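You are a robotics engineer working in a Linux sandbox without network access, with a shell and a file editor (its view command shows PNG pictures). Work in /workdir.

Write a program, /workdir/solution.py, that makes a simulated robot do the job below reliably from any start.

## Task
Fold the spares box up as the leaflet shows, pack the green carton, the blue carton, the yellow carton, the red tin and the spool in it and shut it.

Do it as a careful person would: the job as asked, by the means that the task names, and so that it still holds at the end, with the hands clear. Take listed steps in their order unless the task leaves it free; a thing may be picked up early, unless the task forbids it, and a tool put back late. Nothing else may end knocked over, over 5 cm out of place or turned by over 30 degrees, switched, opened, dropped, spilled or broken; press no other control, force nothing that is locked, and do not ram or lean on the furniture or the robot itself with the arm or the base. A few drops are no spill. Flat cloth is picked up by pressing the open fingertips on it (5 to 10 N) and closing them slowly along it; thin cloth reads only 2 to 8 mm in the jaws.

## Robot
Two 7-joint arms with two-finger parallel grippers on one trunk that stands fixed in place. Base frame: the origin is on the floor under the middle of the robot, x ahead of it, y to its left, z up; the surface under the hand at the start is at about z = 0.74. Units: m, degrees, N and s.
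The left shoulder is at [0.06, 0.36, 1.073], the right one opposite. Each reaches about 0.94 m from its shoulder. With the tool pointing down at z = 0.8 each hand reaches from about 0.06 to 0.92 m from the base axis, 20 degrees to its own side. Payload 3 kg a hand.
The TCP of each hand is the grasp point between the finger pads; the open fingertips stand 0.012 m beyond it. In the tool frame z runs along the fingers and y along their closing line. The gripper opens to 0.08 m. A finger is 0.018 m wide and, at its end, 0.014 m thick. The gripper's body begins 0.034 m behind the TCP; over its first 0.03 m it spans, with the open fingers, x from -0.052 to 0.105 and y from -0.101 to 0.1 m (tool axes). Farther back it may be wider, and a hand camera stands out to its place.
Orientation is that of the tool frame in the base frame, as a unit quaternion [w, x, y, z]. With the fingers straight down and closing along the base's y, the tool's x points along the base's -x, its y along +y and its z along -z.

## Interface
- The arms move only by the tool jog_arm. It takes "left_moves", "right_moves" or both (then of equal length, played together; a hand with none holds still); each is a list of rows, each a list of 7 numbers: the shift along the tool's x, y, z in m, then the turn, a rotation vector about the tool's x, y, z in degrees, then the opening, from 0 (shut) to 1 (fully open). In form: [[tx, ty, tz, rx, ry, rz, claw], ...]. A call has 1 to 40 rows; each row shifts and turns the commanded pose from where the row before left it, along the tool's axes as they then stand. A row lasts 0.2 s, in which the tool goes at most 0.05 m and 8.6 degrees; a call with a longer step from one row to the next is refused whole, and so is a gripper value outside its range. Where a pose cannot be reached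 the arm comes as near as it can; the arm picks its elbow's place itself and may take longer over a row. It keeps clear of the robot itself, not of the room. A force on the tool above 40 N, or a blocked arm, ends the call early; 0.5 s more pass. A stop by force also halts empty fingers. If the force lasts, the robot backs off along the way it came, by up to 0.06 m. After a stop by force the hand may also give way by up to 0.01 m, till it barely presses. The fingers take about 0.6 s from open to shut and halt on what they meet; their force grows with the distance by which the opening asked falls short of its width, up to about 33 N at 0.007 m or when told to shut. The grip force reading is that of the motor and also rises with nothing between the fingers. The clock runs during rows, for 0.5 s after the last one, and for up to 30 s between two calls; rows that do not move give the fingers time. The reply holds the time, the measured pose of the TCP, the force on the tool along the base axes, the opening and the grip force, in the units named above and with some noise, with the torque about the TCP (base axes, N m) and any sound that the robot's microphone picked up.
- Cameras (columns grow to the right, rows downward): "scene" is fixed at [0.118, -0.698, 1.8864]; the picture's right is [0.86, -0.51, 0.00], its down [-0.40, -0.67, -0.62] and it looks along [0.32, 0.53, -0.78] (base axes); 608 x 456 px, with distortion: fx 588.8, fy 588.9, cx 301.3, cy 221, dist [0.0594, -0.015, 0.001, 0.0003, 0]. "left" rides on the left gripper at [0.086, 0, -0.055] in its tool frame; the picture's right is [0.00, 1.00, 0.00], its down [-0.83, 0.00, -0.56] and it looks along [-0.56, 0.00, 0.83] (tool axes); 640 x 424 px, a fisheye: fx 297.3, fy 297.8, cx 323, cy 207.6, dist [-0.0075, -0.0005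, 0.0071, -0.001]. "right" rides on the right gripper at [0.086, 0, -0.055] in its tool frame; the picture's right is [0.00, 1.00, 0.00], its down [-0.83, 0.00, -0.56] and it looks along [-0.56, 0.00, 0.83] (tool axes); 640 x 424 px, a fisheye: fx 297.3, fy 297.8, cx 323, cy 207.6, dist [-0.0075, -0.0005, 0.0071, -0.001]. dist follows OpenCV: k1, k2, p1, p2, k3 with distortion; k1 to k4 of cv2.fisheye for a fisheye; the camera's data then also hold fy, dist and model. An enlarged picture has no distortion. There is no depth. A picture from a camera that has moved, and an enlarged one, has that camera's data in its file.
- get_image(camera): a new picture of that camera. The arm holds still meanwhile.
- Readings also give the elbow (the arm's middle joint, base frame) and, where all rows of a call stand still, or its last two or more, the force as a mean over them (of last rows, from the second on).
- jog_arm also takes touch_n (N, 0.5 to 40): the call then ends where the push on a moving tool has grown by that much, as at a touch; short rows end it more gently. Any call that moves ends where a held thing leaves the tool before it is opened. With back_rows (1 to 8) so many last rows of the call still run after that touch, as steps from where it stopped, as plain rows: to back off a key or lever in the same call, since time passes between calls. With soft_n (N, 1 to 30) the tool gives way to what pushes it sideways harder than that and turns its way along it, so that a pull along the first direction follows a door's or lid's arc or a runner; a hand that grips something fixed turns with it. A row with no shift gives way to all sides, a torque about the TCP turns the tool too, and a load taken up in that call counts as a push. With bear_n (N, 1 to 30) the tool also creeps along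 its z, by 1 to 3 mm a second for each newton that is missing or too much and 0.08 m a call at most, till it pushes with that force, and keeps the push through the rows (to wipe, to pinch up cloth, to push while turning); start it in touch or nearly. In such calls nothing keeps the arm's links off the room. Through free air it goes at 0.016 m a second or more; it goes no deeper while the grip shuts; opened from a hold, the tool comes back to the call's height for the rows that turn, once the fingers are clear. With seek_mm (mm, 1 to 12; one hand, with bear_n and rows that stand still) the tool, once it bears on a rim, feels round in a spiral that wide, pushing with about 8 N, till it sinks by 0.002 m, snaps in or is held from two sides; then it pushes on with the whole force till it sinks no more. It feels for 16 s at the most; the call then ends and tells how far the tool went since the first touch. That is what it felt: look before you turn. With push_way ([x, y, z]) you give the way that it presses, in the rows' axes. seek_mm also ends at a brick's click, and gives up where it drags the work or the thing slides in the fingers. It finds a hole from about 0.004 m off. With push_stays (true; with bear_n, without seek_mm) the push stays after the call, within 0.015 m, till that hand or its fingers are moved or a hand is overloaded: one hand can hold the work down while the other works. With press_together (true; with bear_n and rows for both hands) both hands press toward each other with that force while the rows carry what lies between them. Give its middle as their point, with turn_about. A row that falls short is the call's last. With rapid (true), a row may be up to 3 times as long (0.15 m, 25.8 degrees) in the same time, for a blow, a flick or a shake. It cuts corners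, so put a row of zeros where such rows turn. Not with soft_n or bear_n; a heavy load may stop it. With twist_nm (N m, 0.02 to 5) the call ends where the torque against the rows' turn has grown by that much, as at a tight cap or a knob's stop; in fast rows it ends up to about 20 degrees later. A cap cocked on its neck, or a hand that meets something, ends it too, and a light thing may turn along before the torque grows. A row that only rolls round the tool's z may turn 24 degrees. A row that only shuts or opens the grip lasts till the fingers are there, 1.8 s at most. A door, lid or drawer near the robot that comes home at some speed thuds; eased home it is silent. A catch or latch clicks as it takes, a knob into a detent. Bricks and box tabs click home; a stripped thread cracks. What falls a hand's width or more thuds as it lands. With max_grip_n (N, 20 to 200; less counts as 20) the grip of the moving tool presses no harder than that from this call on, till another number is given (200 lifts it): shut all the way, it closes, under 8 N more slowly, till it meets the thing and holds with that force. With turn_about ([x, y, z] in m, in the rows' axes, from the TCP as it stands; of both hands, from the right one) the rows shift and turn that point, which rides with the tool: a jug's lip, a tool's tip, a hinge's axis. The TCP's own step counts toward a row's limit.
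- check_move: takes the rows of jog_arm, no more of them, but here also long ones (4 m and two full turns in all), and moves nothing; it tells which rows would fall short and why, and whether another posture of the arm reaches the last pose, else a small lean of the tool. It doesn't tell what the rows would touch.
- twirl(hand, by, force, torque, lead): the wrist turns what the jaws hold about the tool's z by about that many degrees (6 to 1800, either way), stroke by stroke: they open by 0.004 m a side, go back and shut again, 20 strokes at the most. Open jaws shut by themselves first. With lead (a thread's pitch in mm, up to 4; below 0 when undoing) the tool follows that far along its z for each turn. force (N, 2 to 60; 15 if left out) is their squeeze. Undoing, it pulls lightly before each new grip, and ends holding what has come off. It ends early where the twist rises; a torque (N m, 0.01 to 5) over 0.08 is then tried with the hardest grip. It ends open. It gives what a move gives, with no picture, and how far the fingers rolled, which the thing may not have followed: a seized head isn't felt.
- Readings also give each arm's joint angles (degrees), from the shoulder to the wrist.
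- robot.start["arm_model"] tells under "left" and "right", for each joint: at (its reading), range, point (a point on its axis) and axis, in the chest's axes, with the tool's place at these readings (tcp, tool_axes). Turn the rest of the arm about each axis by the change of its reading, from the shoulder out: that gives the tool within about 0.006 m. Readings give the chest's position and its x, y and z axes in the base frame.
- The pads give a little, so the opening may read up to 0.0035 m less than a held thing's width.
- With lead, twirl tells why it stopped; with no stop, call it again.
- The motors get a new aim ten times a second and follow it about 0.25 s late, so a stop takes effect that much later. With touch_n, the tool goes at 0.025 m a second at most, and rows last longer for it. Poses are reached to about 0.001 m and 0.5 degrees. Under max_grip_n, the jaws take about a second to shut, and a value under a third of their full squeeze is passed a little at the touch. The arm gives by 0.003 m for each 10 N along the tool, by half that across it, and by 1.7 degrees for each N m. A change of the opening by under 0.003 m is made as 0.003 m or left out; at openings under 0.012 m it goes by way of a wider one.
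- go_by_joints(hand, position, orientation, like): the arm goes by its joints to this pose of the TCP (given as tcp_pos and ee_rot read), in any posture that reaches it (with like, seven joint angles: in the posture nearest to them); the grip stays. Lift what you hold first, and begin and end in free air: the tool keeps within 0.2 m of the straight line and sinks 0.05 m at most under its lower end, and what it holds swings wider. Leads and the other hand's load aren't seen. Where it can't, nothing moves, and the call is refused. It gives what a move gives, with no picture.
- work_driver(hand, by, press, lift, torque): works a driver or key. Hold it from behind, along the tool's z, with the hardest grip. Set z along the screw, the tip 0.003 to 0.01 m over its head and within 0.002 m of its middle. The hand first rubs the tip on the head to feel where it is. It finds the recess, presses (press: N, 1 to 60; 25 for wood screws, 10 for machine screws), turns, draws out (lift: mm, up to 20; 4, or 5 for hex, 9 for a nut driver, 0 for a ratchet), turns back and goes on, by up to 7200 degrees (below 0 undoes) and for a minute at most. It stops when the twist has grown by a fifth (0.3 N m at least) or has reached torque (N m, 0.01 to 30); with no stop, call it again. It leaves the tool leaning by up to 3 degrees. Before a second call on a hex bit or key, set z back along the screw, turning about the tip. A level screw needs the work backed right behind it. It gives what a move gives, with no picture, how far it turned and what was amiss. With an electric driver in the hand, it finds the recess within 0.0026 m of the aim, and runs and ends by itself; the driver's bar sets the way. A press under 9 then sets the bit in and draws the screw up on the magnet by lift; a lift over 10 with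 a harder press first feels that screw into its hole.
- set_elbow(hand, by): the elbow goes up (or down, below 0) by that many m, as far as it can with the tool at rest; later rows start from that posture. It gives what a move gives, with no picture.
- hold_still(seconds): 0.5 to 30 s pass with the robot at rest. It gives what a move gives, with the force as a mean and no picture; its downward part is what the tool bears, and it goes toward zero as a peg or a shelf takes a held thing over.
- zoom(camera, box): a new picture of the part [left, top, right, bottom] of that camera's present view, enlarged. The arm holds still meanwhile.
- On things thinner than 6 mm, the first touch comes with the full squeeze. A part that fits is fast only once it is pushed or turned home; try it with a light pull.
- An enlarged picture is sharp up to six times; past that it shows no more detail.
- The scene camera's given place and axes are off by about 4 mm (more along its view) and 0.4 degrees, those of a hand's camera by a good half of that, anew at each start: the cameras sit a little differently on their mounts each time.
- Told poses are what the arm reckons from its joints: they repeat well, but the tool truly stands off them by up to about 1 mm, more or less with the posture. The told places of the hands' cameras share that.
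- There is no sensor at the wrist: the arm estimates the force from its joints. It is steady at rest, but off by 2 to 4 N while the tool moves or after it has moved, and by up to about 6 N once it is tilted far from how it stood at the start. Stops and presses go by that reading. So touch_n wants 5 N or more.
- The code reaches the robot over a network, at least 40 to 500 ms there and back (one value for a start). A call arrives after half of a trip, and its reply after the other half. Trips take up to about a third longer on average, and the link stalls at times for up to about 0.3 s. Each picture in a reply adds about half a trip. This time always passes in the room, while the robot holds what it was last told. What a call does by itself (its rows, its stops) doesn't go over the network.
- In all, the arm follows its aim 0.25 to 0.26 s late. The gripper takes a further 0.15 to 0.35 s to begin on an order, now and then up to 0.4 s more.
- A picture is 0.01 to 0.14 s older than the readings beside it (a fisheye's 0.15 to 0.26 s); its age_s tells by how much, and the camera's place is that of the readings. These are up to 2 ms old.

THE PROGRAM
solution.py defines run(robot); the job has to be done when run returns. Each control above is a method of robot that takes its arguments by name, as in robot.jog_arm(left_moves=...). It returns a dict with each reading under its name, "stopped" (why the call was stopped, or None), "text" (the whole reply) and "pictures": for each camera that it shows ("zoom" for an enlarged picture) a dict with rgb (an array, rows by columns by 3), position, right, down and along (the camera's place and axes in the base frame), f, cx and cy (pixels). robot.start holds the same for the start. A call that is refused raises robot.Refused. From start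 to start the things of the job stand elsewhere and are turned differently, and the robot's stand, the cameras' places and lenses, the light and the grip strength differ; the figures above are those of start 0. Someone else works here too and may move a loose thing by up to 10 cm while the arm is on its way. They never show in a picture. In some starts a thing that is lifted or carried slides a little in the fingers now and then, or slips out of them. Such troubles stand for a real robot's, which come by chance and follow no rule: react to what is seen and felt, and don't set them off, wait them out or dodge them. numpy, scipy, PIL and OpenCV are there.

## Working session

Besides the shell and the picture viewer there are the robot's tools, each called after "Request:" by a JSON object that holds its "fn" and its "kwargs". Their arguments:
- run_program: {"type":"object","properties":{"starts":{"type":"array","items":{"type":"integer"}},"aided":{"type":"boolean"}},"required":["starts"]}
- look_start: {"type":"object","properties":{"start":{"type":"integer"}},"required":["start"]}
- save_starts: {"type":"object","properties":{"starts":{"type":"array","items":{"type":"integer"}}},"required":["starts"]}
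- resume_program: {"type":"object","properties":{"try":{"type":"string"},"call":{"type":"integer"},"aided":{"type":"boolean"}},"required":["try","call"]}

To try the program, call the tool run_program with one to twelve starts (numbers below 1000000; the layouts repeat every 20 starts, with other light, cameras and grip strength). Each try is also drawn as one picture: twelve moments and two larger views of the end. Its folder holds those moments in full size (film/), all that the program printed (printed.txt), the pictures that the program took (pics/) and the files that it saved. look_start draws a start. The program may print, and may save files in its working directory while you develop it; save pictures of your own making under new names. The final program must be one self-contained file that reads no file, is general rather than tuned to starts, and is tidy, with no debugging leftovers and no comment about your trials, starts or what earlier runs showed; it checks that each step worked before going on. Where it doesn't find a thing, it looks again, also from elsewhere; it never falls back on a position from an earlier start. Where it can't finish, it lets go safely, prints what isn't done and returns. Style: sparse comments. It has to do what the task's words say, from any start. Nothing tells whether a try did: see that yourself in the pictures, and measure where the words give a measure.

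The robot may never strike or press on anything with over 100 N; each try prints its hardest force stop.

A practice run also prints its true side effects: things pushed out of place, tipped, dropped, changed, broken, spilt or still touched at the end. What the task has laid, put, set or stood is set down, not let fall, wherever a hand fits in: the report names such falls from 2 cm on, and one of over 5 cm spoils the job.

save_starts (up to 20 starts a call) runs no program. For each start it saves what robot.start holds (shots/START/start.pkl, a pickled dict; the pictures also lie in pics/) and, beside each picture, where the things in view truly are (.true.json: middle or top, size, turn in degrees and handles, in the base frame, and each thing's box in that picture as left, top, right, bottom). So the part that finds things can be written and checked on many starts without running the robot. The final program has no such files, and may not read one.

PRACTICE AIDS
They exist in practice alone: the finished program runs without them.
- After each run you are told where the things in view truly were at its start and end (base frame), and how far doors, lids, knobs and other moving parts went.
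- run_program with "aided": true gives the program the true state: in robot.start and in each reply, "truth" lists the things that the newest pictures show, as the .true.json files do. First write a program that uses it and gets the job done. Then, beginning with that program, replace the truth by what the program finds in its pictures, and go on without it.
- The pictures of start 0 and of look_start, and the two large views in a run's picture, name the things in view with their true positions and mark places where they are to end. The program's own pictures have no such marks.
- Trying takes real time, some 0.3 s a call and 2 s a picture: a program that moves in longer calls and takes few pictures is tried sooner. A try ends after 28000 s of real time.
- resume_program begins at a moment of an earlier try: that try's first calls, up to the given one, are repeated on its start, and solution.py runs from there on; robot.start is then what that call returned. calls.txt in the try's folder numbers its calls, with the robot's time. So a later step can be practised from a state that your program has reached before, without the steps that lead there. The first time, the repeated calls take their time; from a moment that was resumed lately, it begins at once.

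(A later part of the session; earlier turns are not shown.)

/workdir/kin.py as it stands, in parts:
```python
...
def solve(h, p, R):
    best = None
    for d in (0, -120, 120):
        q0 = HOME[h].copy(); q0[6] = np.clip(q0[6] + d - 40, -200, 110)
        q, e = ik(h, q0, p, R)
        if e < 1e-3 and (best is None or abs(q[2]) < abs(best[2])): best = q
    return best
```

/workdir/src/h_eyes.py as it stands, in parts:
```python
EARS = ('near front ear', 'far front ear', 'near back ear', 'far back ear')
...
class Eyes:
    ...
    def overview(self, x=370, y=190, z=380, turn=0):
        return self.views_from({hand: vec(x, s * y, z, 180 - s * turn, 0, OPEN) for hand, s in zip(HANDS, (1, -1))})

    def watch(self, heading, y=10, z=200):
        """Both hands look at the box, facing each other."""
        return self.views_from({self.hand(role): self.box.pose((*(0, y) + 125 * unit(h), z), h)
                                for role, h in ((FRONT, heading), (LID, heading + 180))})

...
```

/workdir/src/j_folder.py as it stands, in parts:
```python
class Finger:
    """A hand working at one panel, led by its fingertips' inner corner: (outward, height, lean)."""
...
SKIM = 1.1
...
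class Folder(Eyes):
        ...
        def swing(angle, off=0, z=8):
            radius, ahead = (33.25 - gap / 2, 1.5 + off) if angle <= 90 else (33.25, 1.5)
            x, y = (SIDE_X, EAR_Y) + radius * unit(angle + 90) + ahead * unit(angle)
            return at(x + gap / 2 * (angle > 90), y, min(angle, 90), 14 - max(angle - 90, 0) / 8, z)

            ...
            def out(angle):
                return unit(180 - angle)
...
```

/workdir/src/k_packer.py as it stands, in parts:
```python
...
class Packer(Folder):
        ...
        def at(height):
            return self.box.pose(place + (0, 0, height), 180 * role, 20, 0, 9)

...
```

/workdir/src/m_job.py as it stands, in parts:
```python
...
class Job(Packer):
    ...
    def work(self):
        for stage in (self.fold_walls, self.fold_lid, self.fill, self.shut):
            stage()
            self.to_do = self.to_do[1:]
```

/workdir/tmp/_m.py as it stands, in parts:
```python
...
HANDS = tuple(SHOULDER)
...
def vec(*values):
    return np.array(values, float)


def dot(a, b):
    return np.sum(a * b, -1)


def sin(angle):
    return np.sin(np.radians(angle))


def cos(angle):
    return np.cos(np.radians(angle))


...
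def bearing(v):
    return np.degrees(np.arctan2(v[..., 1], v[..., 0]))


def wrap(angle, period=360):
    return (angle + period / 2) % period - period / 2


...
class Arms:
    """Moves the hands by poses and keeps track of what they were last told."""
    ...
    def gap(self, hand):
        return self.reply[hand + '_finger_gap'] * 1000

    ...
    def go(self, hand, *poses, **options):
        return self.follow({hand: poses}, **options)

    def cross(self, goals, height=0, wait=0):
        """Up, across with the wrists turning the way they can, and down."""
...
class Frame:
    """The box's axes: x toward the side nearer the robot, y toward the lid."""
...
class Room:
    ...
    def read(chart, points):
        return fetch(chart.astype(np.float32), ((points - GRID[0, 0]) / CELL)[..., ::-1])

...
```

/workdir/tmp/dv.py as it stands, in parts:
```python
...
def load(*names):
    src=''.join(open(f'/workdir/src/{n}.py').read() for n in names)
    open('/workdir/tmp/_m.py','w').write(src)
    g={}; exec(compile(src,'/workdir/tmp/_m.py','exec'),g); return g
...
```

```bash
cd /workdir && cat > tmp/dry.py <<'EOF'
import sys, pickle, time, collections; sys.path.insert(0,'/workdir/tmp')
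import numpy as np
from dv import load
G=load('a_base','b_model','c_view','d_fit','e_room','f_things','g_plan','h_eyes','j_folder','k_packer','m_job'); globals().update(G)
START=pickle.load(open('/workdir/shots/0/start.pkl','rb')); CH=np.array([0,0,1.073]); I4=np.eye(4)
class Chain:
    def __init__(s,m):
        a=np.array(m['axis']); a/=np.linalg.norm(a,axis=1)[:,None]; p=np.array(m['point'])+CH; s.at=np.array(m['at']); s.rg=np.array(m['range'])
        s.A=np.zeros((7,4,4))
        for i in range(7):
            x,y,z=a[i]; K=np.array([[0,-z,y],[z,0,-x],[-y,x,0]]); s.A[i,:3,:3]=K; s.A[i,:3,3]=-K@p[i]
        s.B=s.A@s.A; s.ap=np.zeros((7,4,2)); s.ap[:,:3,0]=a; s.ap[:,:3,1]=p; s.ap[:,3,1]=1
        s.T0=np.eye(4); s.T0[:3,:3]=Rotation.from_matrix(np.array(m['tool_axes']).T).as_matrix(); s.T0[:3,3]=np.array(m['tcp'])+CH
    def fk(s,q):
        d=np.radians(q-s.at)[:,None,None]; T=I4+np.sin(d)*s.A+(1-np.cos(d))*s.B
        for i in range(1,7): T[i]=T[i-1]@T[i]
        ap=T@s.ap; return T[6]@s.T0, ap[:,:3,0], ap[:,:3,1]
    def step(s,q,p,R,like=None):
        T,a,o=s.fk(q); r=T[:3,3]-o; E=R@T[:3,:3].T
        e=np.array([*(p-T[:3,3]),(E[2,1]-E[1,2])/2,(E[0,2]-E[2,0])/2,(E[1,0]-E[0,1])/2])
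        J=np.vstack([(a[:,[1,2,0]]*r[:,[2,0,1]]-a[:,[2,0,1]]*r[:,[1,2,0]]).T,a.T])
        z=0*q if like is None else np.radians(like-q)*0.5
        dq=z+J.T@np.linalg.solve(J@J.T+2e-5*np.eye(6),e-J@z); dq*=min(1,0.25/(abs(dq).max()+1e-9))
        return np.clip(q+np.degrees(dq),s.rg[:,0],s.rg[:,1]), abs(e[:3]).max()+0.2*abs(e[3:]).max(), dq
    def batch(s,Q):
        d=np.radians(Q-s.at)[...,None,None]; T=I4+np.sin(d)*s.A+(1-np.cos(d))*s.B
        for i in range(1,7): T[:,i]=T[:,i-1]@T[:,i]
        ap=T@s.ap; return T[:,6]@s.T0, ap[...,:3,0], ap[...,:3,1]
ARM={h:Chain(START['arm_model'][h]) for h in HANDS}; SG={'left':-1,'right':1}
def spheres(h,Q):
    T,a,o=ARM[h].batch(Q); t=lambda x,y,z: T[:,:3,3]+T[:,:3,:3]@(vec(x,y,z)/1000); w=o[:,5]; a6=a[:,5]*SG[h]; a5=a[:,4]*np.sign(dot(a[:,4],w-o[:,3]))[:,None]
    C=[(t(0,-80,-60),t(0,80,-60),.025,6),(t(93,0,-65),t(-40,0,-62),.02,5),(t(0,0,-140),t(0,0,-250),.046,4),(t(0,0,0),t(0,0,-40),.02,2),(w-.02*a6,w+.07*a6,.052,3),(w,t(0,0,-207),.05,3),
       (w+.085*a6-.05*a5,w+.06*a6-.2*a5,.03,4),(w-.2*a5,w-.36*a5,.06,3),(o[:,3]-.06*a[:,3],o[:,3]+.06*a[:,3],.06,2)]
    return np.stack([p+u*(q-p) for p,q,r,n in C for u in np.linspace(0,1,n)],1).astype(np.float32), np.array([r for p,q,r,n in C for _ in range(n)],np.float32)
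def clearance(Ql,Qr):
    (a,ra),(b,rb)=spheres('left',Ql),spheres('right',Qr)
    d=np.sqrt(np.maximum(dot(a,a)[:,:,None]+dot(b,b)[:,None]-2*a@b.transpose(0,2,1),0))-ra[:,None]-rb
    return 1000*d.min((1,2))
class Fake:
    class Refused(Exception): pass
    def __init__(s):
        s.q={h:ARM[h].at.copy() for h in HANDS}; s.cmd={h:ARM[h].T0.copy() for h in HANDS}; s.gap=dict.fromkeys(HANDS,0.08); s.t=0; s.log=[]; s.tag=''; s.start=s.reply(); s.resets=0
    def reply(s,stopped=None):
        s.t+=1; r=dict(t=s.t,stopped=stopped,text='heard click')
        for h in HANDS:
            x,y,z,w=Rotation.from_matrix(s.cmd[h][:3,:3]).as_quat()
            r.update({h+'_tcp_pos':s.cmd[h][:3,3].copy(),h+'_ee_rot':[w,x,y,z],h+'_finger_gap':s.gap[h],h+'_contact_force':[0,0,30],h+'_joint angles':s.q[h].copy()})
        return r
    def jog_arm(s,touch_n=None,**kw):
        rows={h:np.array(kw[h+'_moves']) for h in HANDS if h+'_moves' in kw}; f=sys._getframe(1)
        while f.f_code.co_name in ('jog','follow','go','cross','fly','views_from','grip','lead','move'): f=f.f_back
        for i in range(len(next(iter(rows.values())))):
            err={h:0 for h in HANDS}; moved=False
            for h,r in rows.items():
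                s.gap[h]=r[i,6]*0.08
                if abs(r[i,:6]).max()<1e-9: continue
                D=np.eye(4); D[:3,3]=r[i,:3]; D[:3,:3]=cv2.Rodrigues(np.radians(r[i,3:6]))[0]; T=s.cmd[h]=s.cmd[h]@D; moved=True
                for k in range(6):
                    s.q[h],e,dq=ARM[h].step(s.q[h],T[:3,3],T[:3,:3])
                    if e<0.004: break
                err[h]=e*1000 if k==5 else 0
            if moved: s.log.append((s.tag,f'{f.f_code.co_name}:{f.f_lineno}',s.q['left'],s.q['right'],err['left'],err['right']))
            if touch_n==4 and s.cmd[h][2,3]<0.7536: return s.reply('touch')
        return s.reply()
    def go_by_joints(s,hand,position,orientation,like):
        T=s.cmd[hand]=np.eye(4); w,x,y,z=orientation; T[:3,:3]=Rotation.from_quat([x,y,z,w]).as_matrix(); T[:3,3]=position
        like=np.array(like,float); q=like.copy(); s.resets+=1
        for k in range(40): q,e,dq=ARM[hand].step(q,T[:3,3],T[:3,:3],like if k<32 else None)
        s.q[hand]=q; return s.reply()
def preload(self,edge,force):
    self.go([(edge+2,SKIM),(edge-3,SKIM)]); return 4
Finger.preload=preload
AFTER={'near side':83,'far side':83,**dict.fromkeys(EARS,84),'front':35,'flap':50}
class Dry(Job):
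    def __init__(s,place,mirror=1):
        Job.__init__(s,Fake()); s.box=Frame(place,mirror)
    def snap(s,hand): return None
    def confirm(s,hand,*a): return s.box
    def look(s,stance,moved=None):
        if s.last_look!=(stance,s.arms.reply['t']): s.watch(*stance); s.last_look=stance,s.arms.reply['t']
    def make_room(s,*stages): pass
    def step(s,what,stance,panel,done,act,tries=4):
        s.robot.tag=what; s.look(stance); act()
        if what.startswith(('raise','turn','fold')): s.folds[panel]=AFTER.get(panel,60)
        if what=='raise the back wall': s.folds.update(back=33,lid=12)
        if what.startswith('crease'): s.folds[panel]=86
        s.look(stance)
    def fill(s): pass
def judge(robot):
    tag,who,Ql,Qr,el,er=map(np.array,zip(*robot.log)); c=clearance(Ql,Qr); out={}
    for t in dict.fromkeys(tag):
        m=tag==t; Q=np.vstack([Ql[m],Qr[m]]); W=np.r_[who[m],who[m]]
        out[t]=dict(clear=c[m].min(),q6=Q[:,5].min(),q5=abs(Q[:,4]).max(),q3=abs(Q[:,2]).max(),q4=Q[:,3].min(),err=max(el[m].max(),er[m].max()),q7=np.minimum(Q[:,6]+209,119-Q[:,6]).min(),
                    wc=who[m][c[m].argmin()],w6=W[Q[:,5].argmin()]+'LR'[int(Q[:,5].argmin()>=m.sum())])
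    return out
def simulate(place,mirror=1):
    job=Dry(place,mirror); job.robot.tag='survey'; job.overview(540,260,340,10); job.overview(); job.work(); return job
if __name__=='__main__':
    t0=time.time(); a=list(map(float,sys.argv[1:])); job=simulate(a[:3],1 if cos(a[2])<0 else -1); print(time.time()-t0,len(job.robot.log),job.robot.resets)
    for t,r in judge(job.robot).items(): print(f'{t:28}',' '.join(f'{k} {v:4.0f}' if not isinstance(v,str) else v for k,v in r.items()))
EOF
cd tmp && export OPENBLAS_NUM_THREADS=1; python3 dry.py 517 30 162; python3 dry.py 685 -5 152
```

```text
0.31986570358276367 1540 2
survey                       clear  164 q6   53 q5    9 q3   13 q4  124 err    0 q7   86 overview:885 overview:885R
raise the near side          clear   25 q6  -13 q5   49 q3   36 q4   84 err    0 q7   48 watch:889 turn_up:1025L
raise the far side           clear   31 q6    7 q5   94 q3   36 q4   87 err    0 q7   16 watch:889 release:232L
turn in the near front ear   clear    8 q6    1 q5  106 q3  119 q4  102 err    0 q7   18 watch:889 turn_ear:1127L
turn in the far front ear    clear    0 q6    9 q5   50 q3   25 q4   78 err    0 q7   43 turn_ear:1132 hold:1063R
turn in the near back ear    clear  -11 q6   -5 q5   62 q3   71 q4  121 err    0 q7   18 turn_ear:1132 turn_ear:1127R
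turn in the far back ear     clear   56 q6   16 q5   48 q3   71 q4   96 err    0 q7   95 turn_ear:1132 turn_ear:1130R
raise the front wall         clear   21 q6   20 q5   46 q3   74 q4  116 err    0 q7   91 turn_up:1025 feel_table:983L
roll the front wall          clear   80 q6   -3 q5   35 q3   26 q4  107 err    0 q7  109 roll_front:1175 hold:1063R
seat the front wall          clear   71 q6   25 q5   11 q3   25 q4  126 err    0 q7  109 seat_front:1204 seat_front:1211L
raise the far wing           clear    5 q6   13 q5   56 q3   27 q4  116 err    0 q7   32 watch:889 hold:1063L
crease the far wing          clear   14 q6   14 q5   65 q3   32 q4  116 err    0 q7   23 flatten:1037 hold:1063L
raise the near wing          clear   27 q6    9 q5   50 q3   36 q4  123 err    0 q7   32 turn_up:1010 turn_up:1026L
crease the near wing         clear   -4 q6   13 q5   51 q3   37 q4  115 err    0 q7   32 flatten:1037 flatten:1036L
fold the flap                clear    2 q6  -12 q5   35 q3   46 q4  114 err    0 q7   81 watch:889 turn_up:1025R
raise the back wall          clear   11 q6  -14 q5   68 q3   60 q4  121 err    0 q7   81 raise_lid:1255 raise_lid:1253R
shut the lid                 clear   10 q6    1 q5   69 q3   62 q4  122 err    0 q7   68 tuck_flap:1294 tuck_flap:1297R
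0.39487624168395996 1501 0
survey                       clear  164 q6   53 q5    9 q3   13 q4  124 err    0 q7   86 overview:885 overview:885R
raise the near side          clear   21 q6    3 q5   21 q3   19 q4   46 err    0 q7   75 watch:889 turn_up:1025L
raise the far side           clear   26 q6    7 q5   23 q3   20 q4   11 err   19 q7   76 hold:1060 hold:1063L
turn in the near front ear   clear   14 q6    5 q5   42 q3   49 q4   53 err    0 q7   80 watch:889 turn_ear:1126L
turn in the far front ear    clear   14 q6   18 q5   42 q3   50 q4   23 err  103 q7   28 let_go:1072 hold:1063R
turn in the near back ear    clear   -9 q6    6 q5   28 q3   30 q4   74 err    0 q7   44 turn_ear:1132 turn_ear:1127R
turn in the far back ear     clear   34 q6   24 q5   28 q3   41 q4   53 err    0 q7   81 turn_ear:1132 turn_ear:1130R
raise the front wall         clear   21 q6   32 q5   17 q3   23 q4   74 err    0 q7   97 turn_up:1025 hold:1063R
roll the front wall          clear   78 q6    8 q5   15 q3   30 q4    6 err  367 q7  109 pinch_front:1199 hold:1063R
seat the front wall          clear   76 q6   48 q5   11 q3   24 q4    6 err  374 q7  111 seat_front:1211 seat_front:1204R
raise the far wing           clear  -18 q6   39 q5   31 q3   36 q4    6 err  371 q7   77 feel_table:983 preload:71R
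crease the far wing          clear  -36 q6   34 q5   32 q3   39 q4    6 err  331 q7   76 flatten:1037 flatten:1037R
raise the near wing          clear   -8 q6   52 q5   23 q3   43 q4    6 err  304 q7   77 turn_up:1025 hold:1063R
crease the near wing         clear    3 q6   54 q5   23 q3   42 q4    6 err  315 q7   77 flatten:1037 hold:1063R
fold the flap                clear  -29 q6   -2 q5   22 q3   37 q4    6 err  359 q7   90 turn_up:1025 turn_up:1025R
raise the back wall          clear  -22 q6   -2 q5   24 q3   45 q4    6 err  386 q7  116 raise_lid:1255 raise_lid:1249R
shut the lid                 clear   20 q6    9 q5   37 q3   50 q4    6 err  400 q7  105 shut_lid:1276 shut_lid:1274R
```

```bash
cd /workdir && python3 - <<'EOF'
s=open('tmp/dry.py').read()
s=s.replace("s.rg=np.array(m['range'])","s.rg=np.array(m['range']); s.rg[3,0]=30")
s=s.replace("    def batch(s,Q):",'''    def swing(s,q):
        T,a,o=s.fk(q); S=o[0]; u=o[4]-S; u/=np.linalg.norm(u); up=vec(0,0,1)-u[2]*u; up/=np.linalg.norm(up); side=np.cross(up,u)*np.sign(S[1]); e=o[3]-S
        return np.degrees(np.arctan2(e@side,e@up))
    def posture(s,T,psi):
        """joints for this pose with the elbow swung outward by psi"""
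        q=s.at*0+(0,10,0,120,0,50,0); d=T[:3,3]-s.ap[0,:3,1]; q[0]=bearing(d)*s.ap[0,2,0]
        T0=s.fk(q)[0]; turn=bearing(T[:3,0])-bearing(T0[:3,0]); q[6]=wrap(turn*np.sign(s.fk(q)[1][6,2])+45)-45
        for k in range(8): q,e,dq=s.step(q,T[:3,3],T[:3,:3])
        for k in range(30):
            miss=psi-s.swing(q)
            if abs(miss)<1: break
            T_,a,o=s.fk(q); J=np.vstack([np.cross(a,T_[:3,3]-o).T,a.T]); n=np.linalg.svd(J)[2][-1]; g=s.swing(q+n)-psi+miss
            q=q+n*np.clip(miss/g,-15,15)
            for _ in range(2): q,e,dq=s.step(q,T[:3,3],T[:3,:3])
        return q
    def batch(s,Q):''')
s=s.replace("AFTER={",'''PSI={}
old_fly=Arms.fly
def fly(self,goals,height=0,wait=0):
    if not PSI: return old_fly(self,goals,height,wait)
    self.cross(goals,height,wait); r=self.robot
    for h in goals: r.q[h]=ARM[h].posture(r.cmd[h],PSI[h])
    self.reply=r.reply()
Arms.fly=fly
AFTER={''')
open('tmp/dry.py','w').write(s)
EOF
cat > tmp/d1.py <<'EOF'
from dry import *
place=list(map(float,sys.argv[1:4])); P=(-40,-20,0,20,40); R={}
for pl in P:
    for pr in P:
        PSI.update(left=pl,right=pr); R[pl,pr]=judge(simulate(place).robot)
for t in list(R[0,0])[1:]:
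    print(f'{t[-16:]:16}',' | '.join(' '.join(f"{R[pl,pr][t]['clear']:3.0f}/{R[pl,pr][t]['q6']:<3.0f}" for pr in P[1:4]+P[4:]) for pl in P[1:]))
EOF
cd tmp; export OPENBLAS_NUM_THREADS=1; python3 d1.py 590 40 155
```

```text
se the near side   8/7    32/7     7/7    45/7   |   8/-9   32/-9    7/-9   45/-9  |   8/12   32/12    7/12   45/12  |   8/29   32/29    7/29   45/29 
ise the far side  14/9    37/9    43/9    45/9   |  16/-6   39/-6   45/-6   45/-6  |  16/16   39/16   45/16   45/16  |  16/30   39/30   45/30   45/30 
e near front ear -67/10  -24/10   44/10   44/10  |  -2/-8   16/-8   37/-8   57/-8  |  11/5    36/5    57/5    67/5   |  11/9    36/9    57/9    67/9  
he far front ear -18/26   -5/10   -5/15   -5/31  | -10/26    6/10    6/15    6/31  | -10/26   24/10   24/15   24/31  |   2/26   42/10   42/15   42/31 
he near back ear -38/-0  -38/6   -38/17  -38/25  | -13/-0  -13/6   -13/17  -13/25  |   9/-0    9/6     9/17    9/25  |  34/-0   34/6    34/17   34/25 
the far back ear -40/31  -23/20    1/15   17/17  | -25/31   -6/20   19/15   47/17  |  14/31   32/20   53/15   67/17  |  45/31   62/20   67/15   67/17 
e the front wall  -4/32   -4/23   -4/28   -4/37  |   1/30   21/23   21/28   21/30  |  21/32   21/23   21/28   21/37  |  21/32   21/23   21/28   21/39 
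l the front wall   8/28   40/5    74/5    74/23  |  37/28   63/5    93/5    93/23  |  78/28   93/5    93/5    93/23  |  93/28   93/5    93/5    93/23 
t the front wall  -0/33   30/33   31/33   31/33  |  57/33   71/33   71/33   71/33  |  71/39   71/39   71/39   71/39  |  71/45   71/43   71/45   71/45 
ise the far wing  -5/6     7/6    24/6    23/6   |  -5/6     9/6    24/6    23/6   |  -5/23    9/23   24/23   23/23  |  -5/34   23/26   22/34   21/39 
ase the far wing  -5/3     6/3    43/3    50/3   |  -5/3     6/3    43/3    50/3   |  -5/24    6/22   43/24   50/24  |  -5/30    6/22   43/29   50/38 
se the near wing -29/8    25/8    32/8    49/8   | -29/-0   25/-0   32/-0   49/-0  | -29/18   25/18   32/18   49/18  | -29/34   25/34   32/34   49/34 
se the near wing -14/10   -1/10    1/10   18/10  | -14/3    -1/3     1/3    18/3   | -14/20   -1/20    1/20   18/20  | -14/35   -1/35    1/35   18/35 
fold the flap    -50/23   14/-12  14/-12  14/12  | -50/23    4/-12  27/-12  28/12  | -31/23   20/-12  28/-12  28/12  | -25/23   20/-12  28/-12  28/12 
se the back wall -35/-12 -35/2   -35/-12 -35/12  | -11/-12 -11/2   -11/-12 -11/12  |  24/-12  24/2    24/-12  24/12  |  57/-12  57/2    57/-12  57/12 
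shut the lid      -3/3   -13/14    1/2    -3/18  |  10/3   -23/14   12/2    10/18  |  10/3   -15/14   12/2    10/18  |  10/3     4/14   12/2    10/18 
```

```bash
cd /workdir; ls; wc -l src/*.py; cat src/a_base.py
```

```text
build.sh
kin.py
lib0.py
lib1.py
lib2.py
old
pics
runs
shots
solution.py
src
start0
tmp
  257 src/a_base.py
  108 src/b_model.py
   49 src/c_view.py
  224 src/d_fit.py
   40 src/e_room.py
   95 src/f_things.py
   78 src/g_plan.py
  107 src/h_eyes.py
  341 src/j_folder.py
  204 src/k_packer.py
  109 src/m_job.py
   13 src/n_main.py
  145 src/z_dev.py
 1770 total
"""Folds a mailer box from its flat blank, packs five things in it and shuts it.

Lengths are in mm with z measured from the table, angles are in degrees. A hand's
pose is (x, y, z, heading, lean, gap): the fingers point down, the camera stands out
toward the heading, and the wrist leans the same way.
"""
from contextlib import suppress

import cv2
import numpy as np
from scipy import ndimage, optimize
from scipy.spatial.transform import Rotation

BASE = np.array([0., 0., -740.])
SHOULDER = {'left': np.array([60., 360., 333.]), 'right': np.array([60., -360., 333.])}
HANDS = tuple(SHOULDER)
OPEN = 80.


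class Trouble(Exception):
    """A step did not go as meant; the hands withdraw and look again."""


class Slip(Trouble):
    """What the fingers held has left them."""


def vec(*values):
    return np.array(values, float)


def dot(a, b):
    return np.sum(a * b, -1)


def sin(angle):
    return np.sin(np.radians(angle))


def cos(angle):
    return np.cos(np.radians(angle))


def unit(angle):
    return np.stack([cos(angle), sin(angle)], -1)


def bearing(v):
    return np.degrees(np.arctan2(v[..., 1], v[..., 0]))


def wrap(angle, period=360):
    return (angle + period / 2) % period - period / 2


def spin(axis, angle):
    return cv2.Rodrigues(np.radians(angle) * np.asarray(axis, float))[0]


def attitude(heading, lean):
    c, s, cl, sl = cos(heading), sin(heading), cos(lean), sin(lean)
    return np.array([[c * cl, s, -c * sl], [s * cl, -c, -s * sl], [-sl, 0, -cl]])


def hand_pose(point, heading, lean=0, gap=OPEN, corner=0):
    """The pose that puts the fingertips' end, taken `corner` toward the camera, at point."""
    return vec(*(point - attitude(heading, lean) @ vec(corner, 0, 12)), heading, lean, gap)


def wrist_turn(hand, pose):
    """How far the wrist is turned from the middle of its range, which ends at 164 either way."""
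    return wrap(pose[..., 3] - bearing(pose[..., :2] - SHOULDER[hand][:2]) - (135 if hand == 'left' else 225))


def slack(hand, tcp, way):
    """How far the wrist is from both ends of its reach with the fingers pointing that way."""
    arm = tcp - 207 * way - SHOULDER[hand]
    across = arm - dot(arm, way)[..., None] * way
    stretch = np.linalg.norm(arm - 88 * across / np.linalg.norm(across, axis=-1, keepdims=True), axis=-1)
    return np.minimum(708 - stretch, np.linalg.norm(arm[..., :2], axis=-1) - 292)


def drawn_in(hand, pose):
    """The pose, brought nearer to the shoulder if the arm would have to stretch for it."""
    arm = pose[:2] - SHOULDER[hand][:2]
    missing = max(0, 8 - slack(hand, pose[:3], attitude(*pose[3:5])[:, 2])) * (np.linalg.norm(arm) > 600)
    return vec(*pose[:2] - missing * unit(bearing(arm)), *pose[2:])


def other_hand(hand):
    return HANDS[1 - HANDS.index(hand)]


class Arms:
    """Moves the hands by poses and keeps track of what they were last told."""

    def __init__(self, robot):
        self.robot = robot
        self.reply = robot.start
        self.aim, self.pose, self.pressing, self.clicks = {}, {}, (None, 0), 0
        for hand in HANDS:
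            self.pose[hand] = vec(0, 0, 0, 0, 0, min(OPEN, self.gap(hand)))
            self.sync(hand)

    def position(self, hand):
        return np.array(self.reply[hand + '_tcp_pos']) * 1000 + BASE

    def rotation(self, hand):
        w, x, y, z = self.reply[hand + '_ee_rot']
        return Rotation.from_quat([x, y, z, w]).as_matrix()

    def gap(self, hand):
        return self.reply[hand + '_finger_gap'] * 1000

    def force(self, hand):
        return np.array(self.reply.get(hand + '_mean force', self.reply[hand + '_contact_force']))

    def sync(self, hand):
        p, R = self.aim[hand] = self.position(hand), self.rotation(hand)
        heading = bearing(R[:, 0])
        lean = np.degrees(np.arcsin(-R[:2, 2] @ unit(heading)))
        self.pose[hand] = vec(*p, heading, lean, self.pose[hand][5])

    def row(self, hand, pose):
        p, R = self.aim[hand]
        q, Q = self.aim[hand] = pose[:3], attitude(*pose[3:5])
        self.pose[hand] = pose
        turn = np.degrees(Rotation.from_matrix(R.T @ Q).as_rotvec())
        return [*map(float, R.T @ (q - p) / 1000), *map(float, turn), float(pose[5] / OPEN)]

    def jog(self, rows, **options):
        """Plays the rows; tells whether an awaited touch ended them."""
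        for i in range(0, len(next(iter(rows.values()))), 40):
            try:
                self.reply = self.robot.jog_arm(**{h + '_moves': r[i:i + 40] for h, r in rows.items()}, **options)
                stopped, text = self.reply['stopped'], self.reply['text']
            except self.robot.Refused as refusal:
                stopped, text, options = str(refusal), '', {}
            self.clicks += sum(line.count('click') for line in text.splitlines() if line.startswith('heard'))
            if stopped or 'out of reach' in text:
                for hand in HANDS:
                    self.sync(hand)
                if stopped and 'touch_n' in options and 'held thing' not in stopped:
                    return True
                raise (Slip if 'held thing' in (stopped or '') else Trouble)(stopped or 'a pose was out of reach')
        return False

    def follow(self, paths, step=40, turn=7, wait=0, unwind=False, **options):
        """Leads the hands in step through paths of equal length."""
        rows = {hand: [] for hand in paths}
        for goals in zip(*paths.values()):
            legs = {}
            for hand, goal in zip(paths, goals):
                start = vec(*self.pose[hand][:5], goal[5])
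                leg = goal - start
                turned = (wrist_turn(hand, goal) - wrist_turn(hand, start)) * unwind
                leg[3] = turned + wrap(leg[3] - turned)
                legs[hand] = start, leg
            need = max(max(np.linalg.norm(d[:3]) / step, np.hypot(*d[3:5]) / turn) for _, d in legs.values())
            count = max(1, int(np.ceil(need - 1e-6)))
            for hand, (start, leg) in legs.items():
                rows[hand] += [self.row(hand, start + leg * (i + 1) / count) for i in range(count)]
        for hand in rows:
            rows[hand] += [[0.] * 6 + [float(self.pose[hand][5] / OPEN)]] * wait
        return self.jog(rows, **options)

    def go(self, hand, *poses, **options):
        return self.follow({hand: poses}, **options)

    def cross(self, goals, height=0, wait=0):
        """Up, across with the wrists turning the way they can, and down."""
        paths = {}
        for hand, goal in goals.items():
            up, over = self.pose[hand].copy(), goal.copy()
            up[2] = over[2] = max(height, up[2], over[2])
            paths[hand] = [drawn_in(hand, up), drawn_in(hand, over), goal]
        self.follow(paths, wait=wait, unwind=True)
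        for hand in goals:
            self.settle(hand, wait)

    def settle(self, hand, wait=0):
        """Makes up for a shortfall that the arm has kept without saying so."""
        goal, (p, R) = self.pose[hand], self.aim[hand]
        turned = np.degrees(Rotation.from_matrix(R.T @ self.rotation(hand)).magnitude())
        if max(np.linalg.norm(p - self.position(hand)), 2 * turned) > 3.2 and np.linalg.norm(self.force(hand)) < 9:
            self.sync(hand)
            self.go(hand, goal, step=8, wait=wait)

    def park(self, hand):
        self.cross({hand: vec(420, 1.2 * SHOULDER[hand][1], 270, self.pose[hand][3], 0, self.pose[hand][5])})

    def untwist(self, hand, limit):
        """Gives an arm whose shoulder has wound up its plain posture back; tells whether it had to."""
        if abs(self.reply[hand + '_joint angles'][2]) < limit:
            return False
        self.park(hand)
        reply = self.reply
        with suppress(self.robot.Refused):
            self.reply = self.robot.go_by_joints(
                hand=hand, position=reply[hand + '_tcp_pos'], orientation=reply[hand + '_ee_rot'],
                like=[0, -35, 0, 155, 0, 55, reply[hand + '_joint angles'][6]])
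        self.sync(hand)
        return True

    def fly(self, goals, height=0, wait=0):
        """Takes the hands to these poses, with the shoulders unwound."""
        self.cross(goals, height, wait)
        if any([self.untwist(hand, 72) for hand in goals]):
            self.cross(goals, height, wait)

    def shifted(self, hand, dz=0, gap=None):
        pose = self.pose[hand] + vec(0, 0, dz, 0, 0, 0)
        if gap is not None:
            pose[5] = gap
        return pose

    def grip(self, hand, gap, wait=2, **options):
        self.go(hand, self.shifted(hand, gap=gap), wait=wait, **options)

    def press(self, hand, force):
        """Bears straight down; the push stays until the hand is moved."""
        self.pressing = hand, force
        way = self.aim[hand][1].T @ vec(0, 0, -1)
        self.jog({hand: [[0.] * 6 + [float(self.pose[hand][5] / OPEN)]] * 5},
                 bear_n=force, push_stays=True, push_way=list(map(float, way)))
        self.sync(hand)

    def release(self, hand, up=30):
        """Takes a push off slowly, and learns where the free hand is aimed."""
        for _ in range(3):
            try:
                self.go(hand, self.shifted(hand, up), step=4, wait=2)
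                return self.sync(hand)
            except Trouble:
                up = min(up, 12)
        raise Trouble('a hand could not be lifted')


class Frame:
    """The box's axes: x toward the side nearer the robot, y toward the lid."""

    def __init__(self, place, mirror):
        self.place, self.mirror = np.array(place, float), mirror
        self.origin = vec(*place[:2], 0)
        self.axes = spin((0, 0, 1), place[2]) * vec(mirror, 1, 1)

    def world(self, points):
        return self.origin + np.asarray(points, float) @ self.axes.T

    def local(self, points):
        return (points - self.origin) @ self.axes

    def heading(self, heading):
        return self.place[2] + (heading if self.mirror > 0 else 180 - heading)

    def pose(self, point, heading, lean=0, gap=OPEN, corner=0):
        return hand_pose(self.world(point), self.heading(heading), lean, gap, corner)
```

```bash
cd /workdir; cat tmp/dry.py; cat tmp/d1.py
```

```text
import sys, pickle, time, collections; sys.path.insert(0,'/workdir/tmp')
import numpy as np
from dv import load
G=load('a_base','b_model','c_view','d_fit','e_room','f_things','g_plan','h_eyes','j_folder','k_packer','m_job'); globals().update(G)
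START=pickle.load(open('/workdir/shots/0/start.pkl','rb')); CH=np.array([0,0,1.073]); I4=np.eye(4)
class Chain:
    def __init__(s,m):
        a=np.array(m['axis']); a/=np.linalg.norm(a,axis=1)[:,None]; p=np.array(m['point'])+CH; s.at=np.array(m['at']); s.rg=np.array(m['range']); s.rg[3,0]=30
        s.A=np.zeros((7,4,4))
        for i in range(7):
            x,y,z=a[i]; K=np.array([[0,-z,y],[z,0,-x],[-y,x,0]]); s.A[i,:3,:3]=K; s.A[i,:3,3]=-K@p[i]
        s.B=s.A@s.A; s.ap=np.zeros((7,4,2)); s.ap[:,:3,0]=a; s.ap[:,:3,1]=p; s.ap[:,3,1]=1
        s.T0=np.eye(4); s.T0[:3,:3]=Rotation.from_matrix(np.array(m['tool_axes']).T).as_matrix(); s.T0[:3,3]=np.array(m['tcp'])+CH
    def fk(s,q):
        d=np.radians(q-s.at)[:,None,None]; T=I4+np.sin(d)*s.A+(1-np.cos(d))*s.B
        for i in range(1,7): T[i]=T[i-1]@T[i]
        ap=T@s.ap; return T[6]@s.T0, ap[:,:3,0], ap[:,:3,1]
    def step(s,q,p,R,like=None):
        T,a,o=s.fk(q); r=T[:3,3]-o; E=R@T[:3,:3].T
        e=np.array([*(p-T[:3,3]),(E[2,1]-E[1,2])/2,(E[0,2]-E[2,0])/2,(E[1,0]-E[0,1])/2])
        J=np.vstack([(a[:,[1,2,0]]*r[:,[2,0,1]]-a[:,[2,0,1]]*r[:,[1,2,0]]).T,a.T])
        z=0*q if like is None else np.radians(like-q)*0.5
        dq=z+J.T@np.linalg.solve(J@J.T+2e-5*np.eye(6),e-J@z); dq*=min(1,0.25/(abs(dq).max()+1e-9))
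        return np.clip(q+np.degrees(dq),s.rg[:,0],s.rg[:,1]), abs(e[:3]).max()+0.2*abs(e[3:]).max(), dq
    def swing(s,q):
        T,a,o=s.fk(q); S=o[0]; u=o[4]-S; u/=np.linalg.norm(u); up=vec(0,0,1)-u[2]*u; up/=np.linalg.norm(up); side=np.cross(up,u)*np.sign(S[1]); e=o[3]-S
        return np.degrees(np.arctan2(e@side,e@up))
    def posture(s,T,psi):
        """joints for this pose with the elbow swung outward by psi"""
        q=s.at*0+(0,10,0,120,0,50,0); d=T[:3,3]-s.ap[0,:3,1]; q[0]=bearing(d)*s.ap[0,2,0]
        T0=s.fk(q)[0]; turn=bearing(T[:3,0])-bearing(T0[:3,0]); q[6]=wrap(turn*np.sign(s.fk(q)[1][6,2])+45)-45
        for k in range(8): q,e,dq=s.step(q,T[:3,3],T[:3,:3])
        for k in range(30):
            miss=psi-s.swing(q)
            if abs(miss)<1: break
            T_,a,o=s.fk(q); J=np.vstack([np.cross(a,T_[:3,3]-o).T,a.T]); n=np.linalg.svd(J)[2][-1]; g=s.swing(q+n)-psi+miss
            q=q+n*np.clip(miss/g,-15,15)
            for _ in range(2): q,e,dq=s.step(q,T[:3,3],T[:3,:3])
        return q
    def batch(s,Q):
        d=np.radians(Q-s.at)[...,None,None]; T=I4+np.sin(d)*s.A+(1-np.cos(d))*s.B
        for i in range(1,7): T[:,i]=T[:,i-1]@T[:,i]
        ap=T@s.ap; return T[:,6]@s.T0, ap[...,:3,0], ap[...,:3,1]
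ARM={h:Chain(START['arm_model'][h]) for h in HANDS}; SG={'left':-1,'right':1}
def spheres(h,Q):
    T,a,o=ARM[h].batch(Q); t=lambda x,y,z: T[:,:3,3]+T[:,:3,:3]@(vec(x,y,z)/1000); w=o[:,5]; a6=a[:,5]*SG[h]; a5=a[:,4]*np.sign(dot(a[:,4],w-o[:,3]))[:,None]
    C=[(t(0,-80,-60),t(0,80,-60),.025,6),(t(93,0,-65),t(-40,0,-62),.02,5),(t(0,0,-140),t(0,0,-250),.046,4),(t(0,0,0),t(0,0,-40),.02,2),(w-.02*a6,w+.07*a6,.052,3),(w,t(0,0,-207),.05,3),
       (w+.085*a6-.05*a5,w+.06*a6-.2*a5,.03,4),(w-.2*a5,w-.36*a5,.06,3),(o[:,3]-.06*a[:,3],o[:,3]+.06*a[:,3],.06,2)]
    return np.stack([p+u*(q-p) for p,q,r,n in C for u in np.linspace(0,1,n)],1).astype(np.float32), np.array([r for p,q,r,n in C for _ in range(n)],np.float32)
def clearance(Ql,Qr):
    (a,ra),(b,rb)=spheres('left',Ql),spheres('right',Qr)
    d=np.sqrt(np.maximum(dot(a,a)[:,:,None]+dot(b,b)[:,None]-2*a@b.transpose(0,2,1),0))-ra[:,None]-rb
    return 1000*d.min((1,2))
class Fake:
    class Refused(Exception): pass
    def __init__(s):
        s.q={h:ARM[h].at.copy() for h in HANDS}; s.cmd={h:ARM[h].T0.copy() for h in HANDS}; s.gap=dict.fromkeys(HANDS,0.08); s.t=0; s.log=[]; s.tag=''; s.start=s.reply(); s.resets=0
    def reply(s,stopped=None):
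        s.t+=1; r=dict(t=s.t,stopped=stopped,text='heard click')
        for h in HANDS:
            x,y,z,w=Rotation.from_matrix(s.cmd[h][:3,:3]).as_quat()
            r.update({h+'_tcp_pos':s.cmd[h][:3,3].copy(),h+'_ee_rot':[w,x,y,z],h+'_finger_gap':s.gap[h],h+'_contact_force':[0,0,30],h+'_joint angles':s.q[h].copy()})
        return r
    def jog_arm(s,touch_n=None,**kw):
        rows={h:np.array(kw[h+'_moves']) for h in HANDS if h+'_moves' in kw}; f=sys._getframe(1)
        while f.f_code.co_name in ('jog','follow','go','cross','fly','views_from','grip','lead','move'): f=f.f_back
        for i in range(len(next(iter(rows.values())))):
            err={h:0 for h in HANDS}; moved=False
            for h,r in rows.items():
                s.gap[h]=r[i,6]*0.08
                if abs(r[i,:6]).max()<1e-9: continue
                D=np.eye(4); D[:3,3]=r[i,:3]; D[:3,:3]=cv2.Rodrigues(np.radians(r[i,3:6]))[0]; T=s.cmd[h]=s.cmd[h]@D; moved=True
                for k in range(6):
                    s.q[h],e,dq=ARM[h].step(s.q[h],T[:3,3],T[:3,:3])
                    if e<0.004: break
                err[h]=e*1000 if k==5 else 0
            if moved: s.log.append((s.tag,f'{f.f_code.co_name}:{f.f_lineno}',s.q['left'],s.q['right'],err['left'],err['right']))
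            if touch_n==4 and s.cmd[h][2,3]<0.7536: return s.reply('touch')
        return s.reply()
    def go_by_joints(s,hand,position,orientation,like):
        T=s.cmd[hand]=np.eye(4); w,x,y,z=orientation; T[:3,:3]=Rotation.from_quat([x,y,z,w]).as_matrix(); T[:3,3]=position
        like=np.array(like,float); q=like.copy(); s.resets+=1
        for k in range(40): q,e,dq=ARM[hand].step(q,T[:3,3],T[:3,:3],like if k<32 else None)
        s.q[hand]=q; return s.reply()
def preload(self,edge,force):
    self.go([(edge+2,SKIM),(edge-3,SKIM)]); return 4
Finger.preload=preload
PSI={}
old_fly=Arms.fly
def fly(self,goals,height=0,wait=0):
    if not PSI: return old_fly(self,goals,height,wait)
    self.cross(goals,height,wait); r=self.robot
    for h in goals: r.q[h]=ARM[h].posture(r.cmd[h],PSI[h])
    self.reply=r.reply()
Arms.fly=fly
AFTER={'near side':83,'far side':83,**dict.fromkeys(EARS,84),'front':35,'flap':50}
class Dry(Job):
    def __init__(s,place,mirror=1):
        Job.__init__(s,Fake()); s.box=Frame(place,mirror)
    def snap(s,hand): return None
    def confirm(s,hand,*a): return s.box
    def look(s,stance,moved=None):
        if s.last_look!=(stance,s.arms.reply['t']): s.watch(*stance); s.last_look=stance,s.arms.reply['t']
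    def make_room(s,*stages): pass
    def step(s,what,stance,panel,done,act,tries=4):
        s.robot.tag=what; s.look(stance); act()
        if what.startswith(('raise','turn','fold')): s.folds[panel]=AFTER.get(panel,60)
        if what=='raise the back wall': s.folds.update(back=33,lid=12)
        if what.startswith('crease'): s.folds[panel]=86
        s.look(stance)
    def fill(s): pass
def judge(robot):
    tag,who,Ql,Qr,el,er=map(np.array,zip(*robot.log)); c=clearance(Ql,Qr); out={}
    for t in dict.fromkeys(tag):
        m=tag==t; Q=np.vstack([Ql[m],Qr[m]]); W=np.r_[who[m],who[m]]
        out[t]=dict(clear=c[m].min(),q6=Q[:,5].min(),q5=abs(Q[:,4]).max(),q3=abs(Q[:,2]).max(),q4=Q[:,3].min(),err=max(el[m].max(),er[m].max()),q7=np.minimum(Q[:,6]+209,119-Q[:,6]).min(),
                    wc=who[m][c[m].argmin()],w6=W[Q[:,5].argmin()]+'LR'[int(Q[:,5].argmin()>=m.sum())])
    return out
def simulate(place,mirror=1):
    job=Dry(place,mirror); job.robot.tag='survey'; job.overview(540,260,340,10); job.overview(); job.work(); return job
if __name__=='__main__':
    t0=time.time(); a=list(map(float,sys.argv[1:])); job=simulate(a[:3],1 if cos(a[2])<0 else -1); print(time.time()-t0,len(job.robot.log),job.robot.resets)
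    for t,r in judge(job.robot).items(): print(f'{t:28}',' '.join(f'{k} {v:4.0f}' if not isinstance(v,str) else v for k,v in r.items()))
from dry import *
place=list(map(float,sys.argv[1:4])); P=(-40,-20,0,20,40); R={}
for pl in P:
    for pr in P:
        PSI.update(left=pl,right=pr); R[pl,pr]=judge(simulate(place).robot)
for t in list(R[0,0])[1:]:
    print(f'{t[-16:]:16}',' | '.join(' '.join(f"{R[pl,pr][t]['clear']:3.0f}/{R[pl,pr][t]['q6']:<3.0f}" for pr in P[1:4]+P[4:]) for pl in P[1:]))
```

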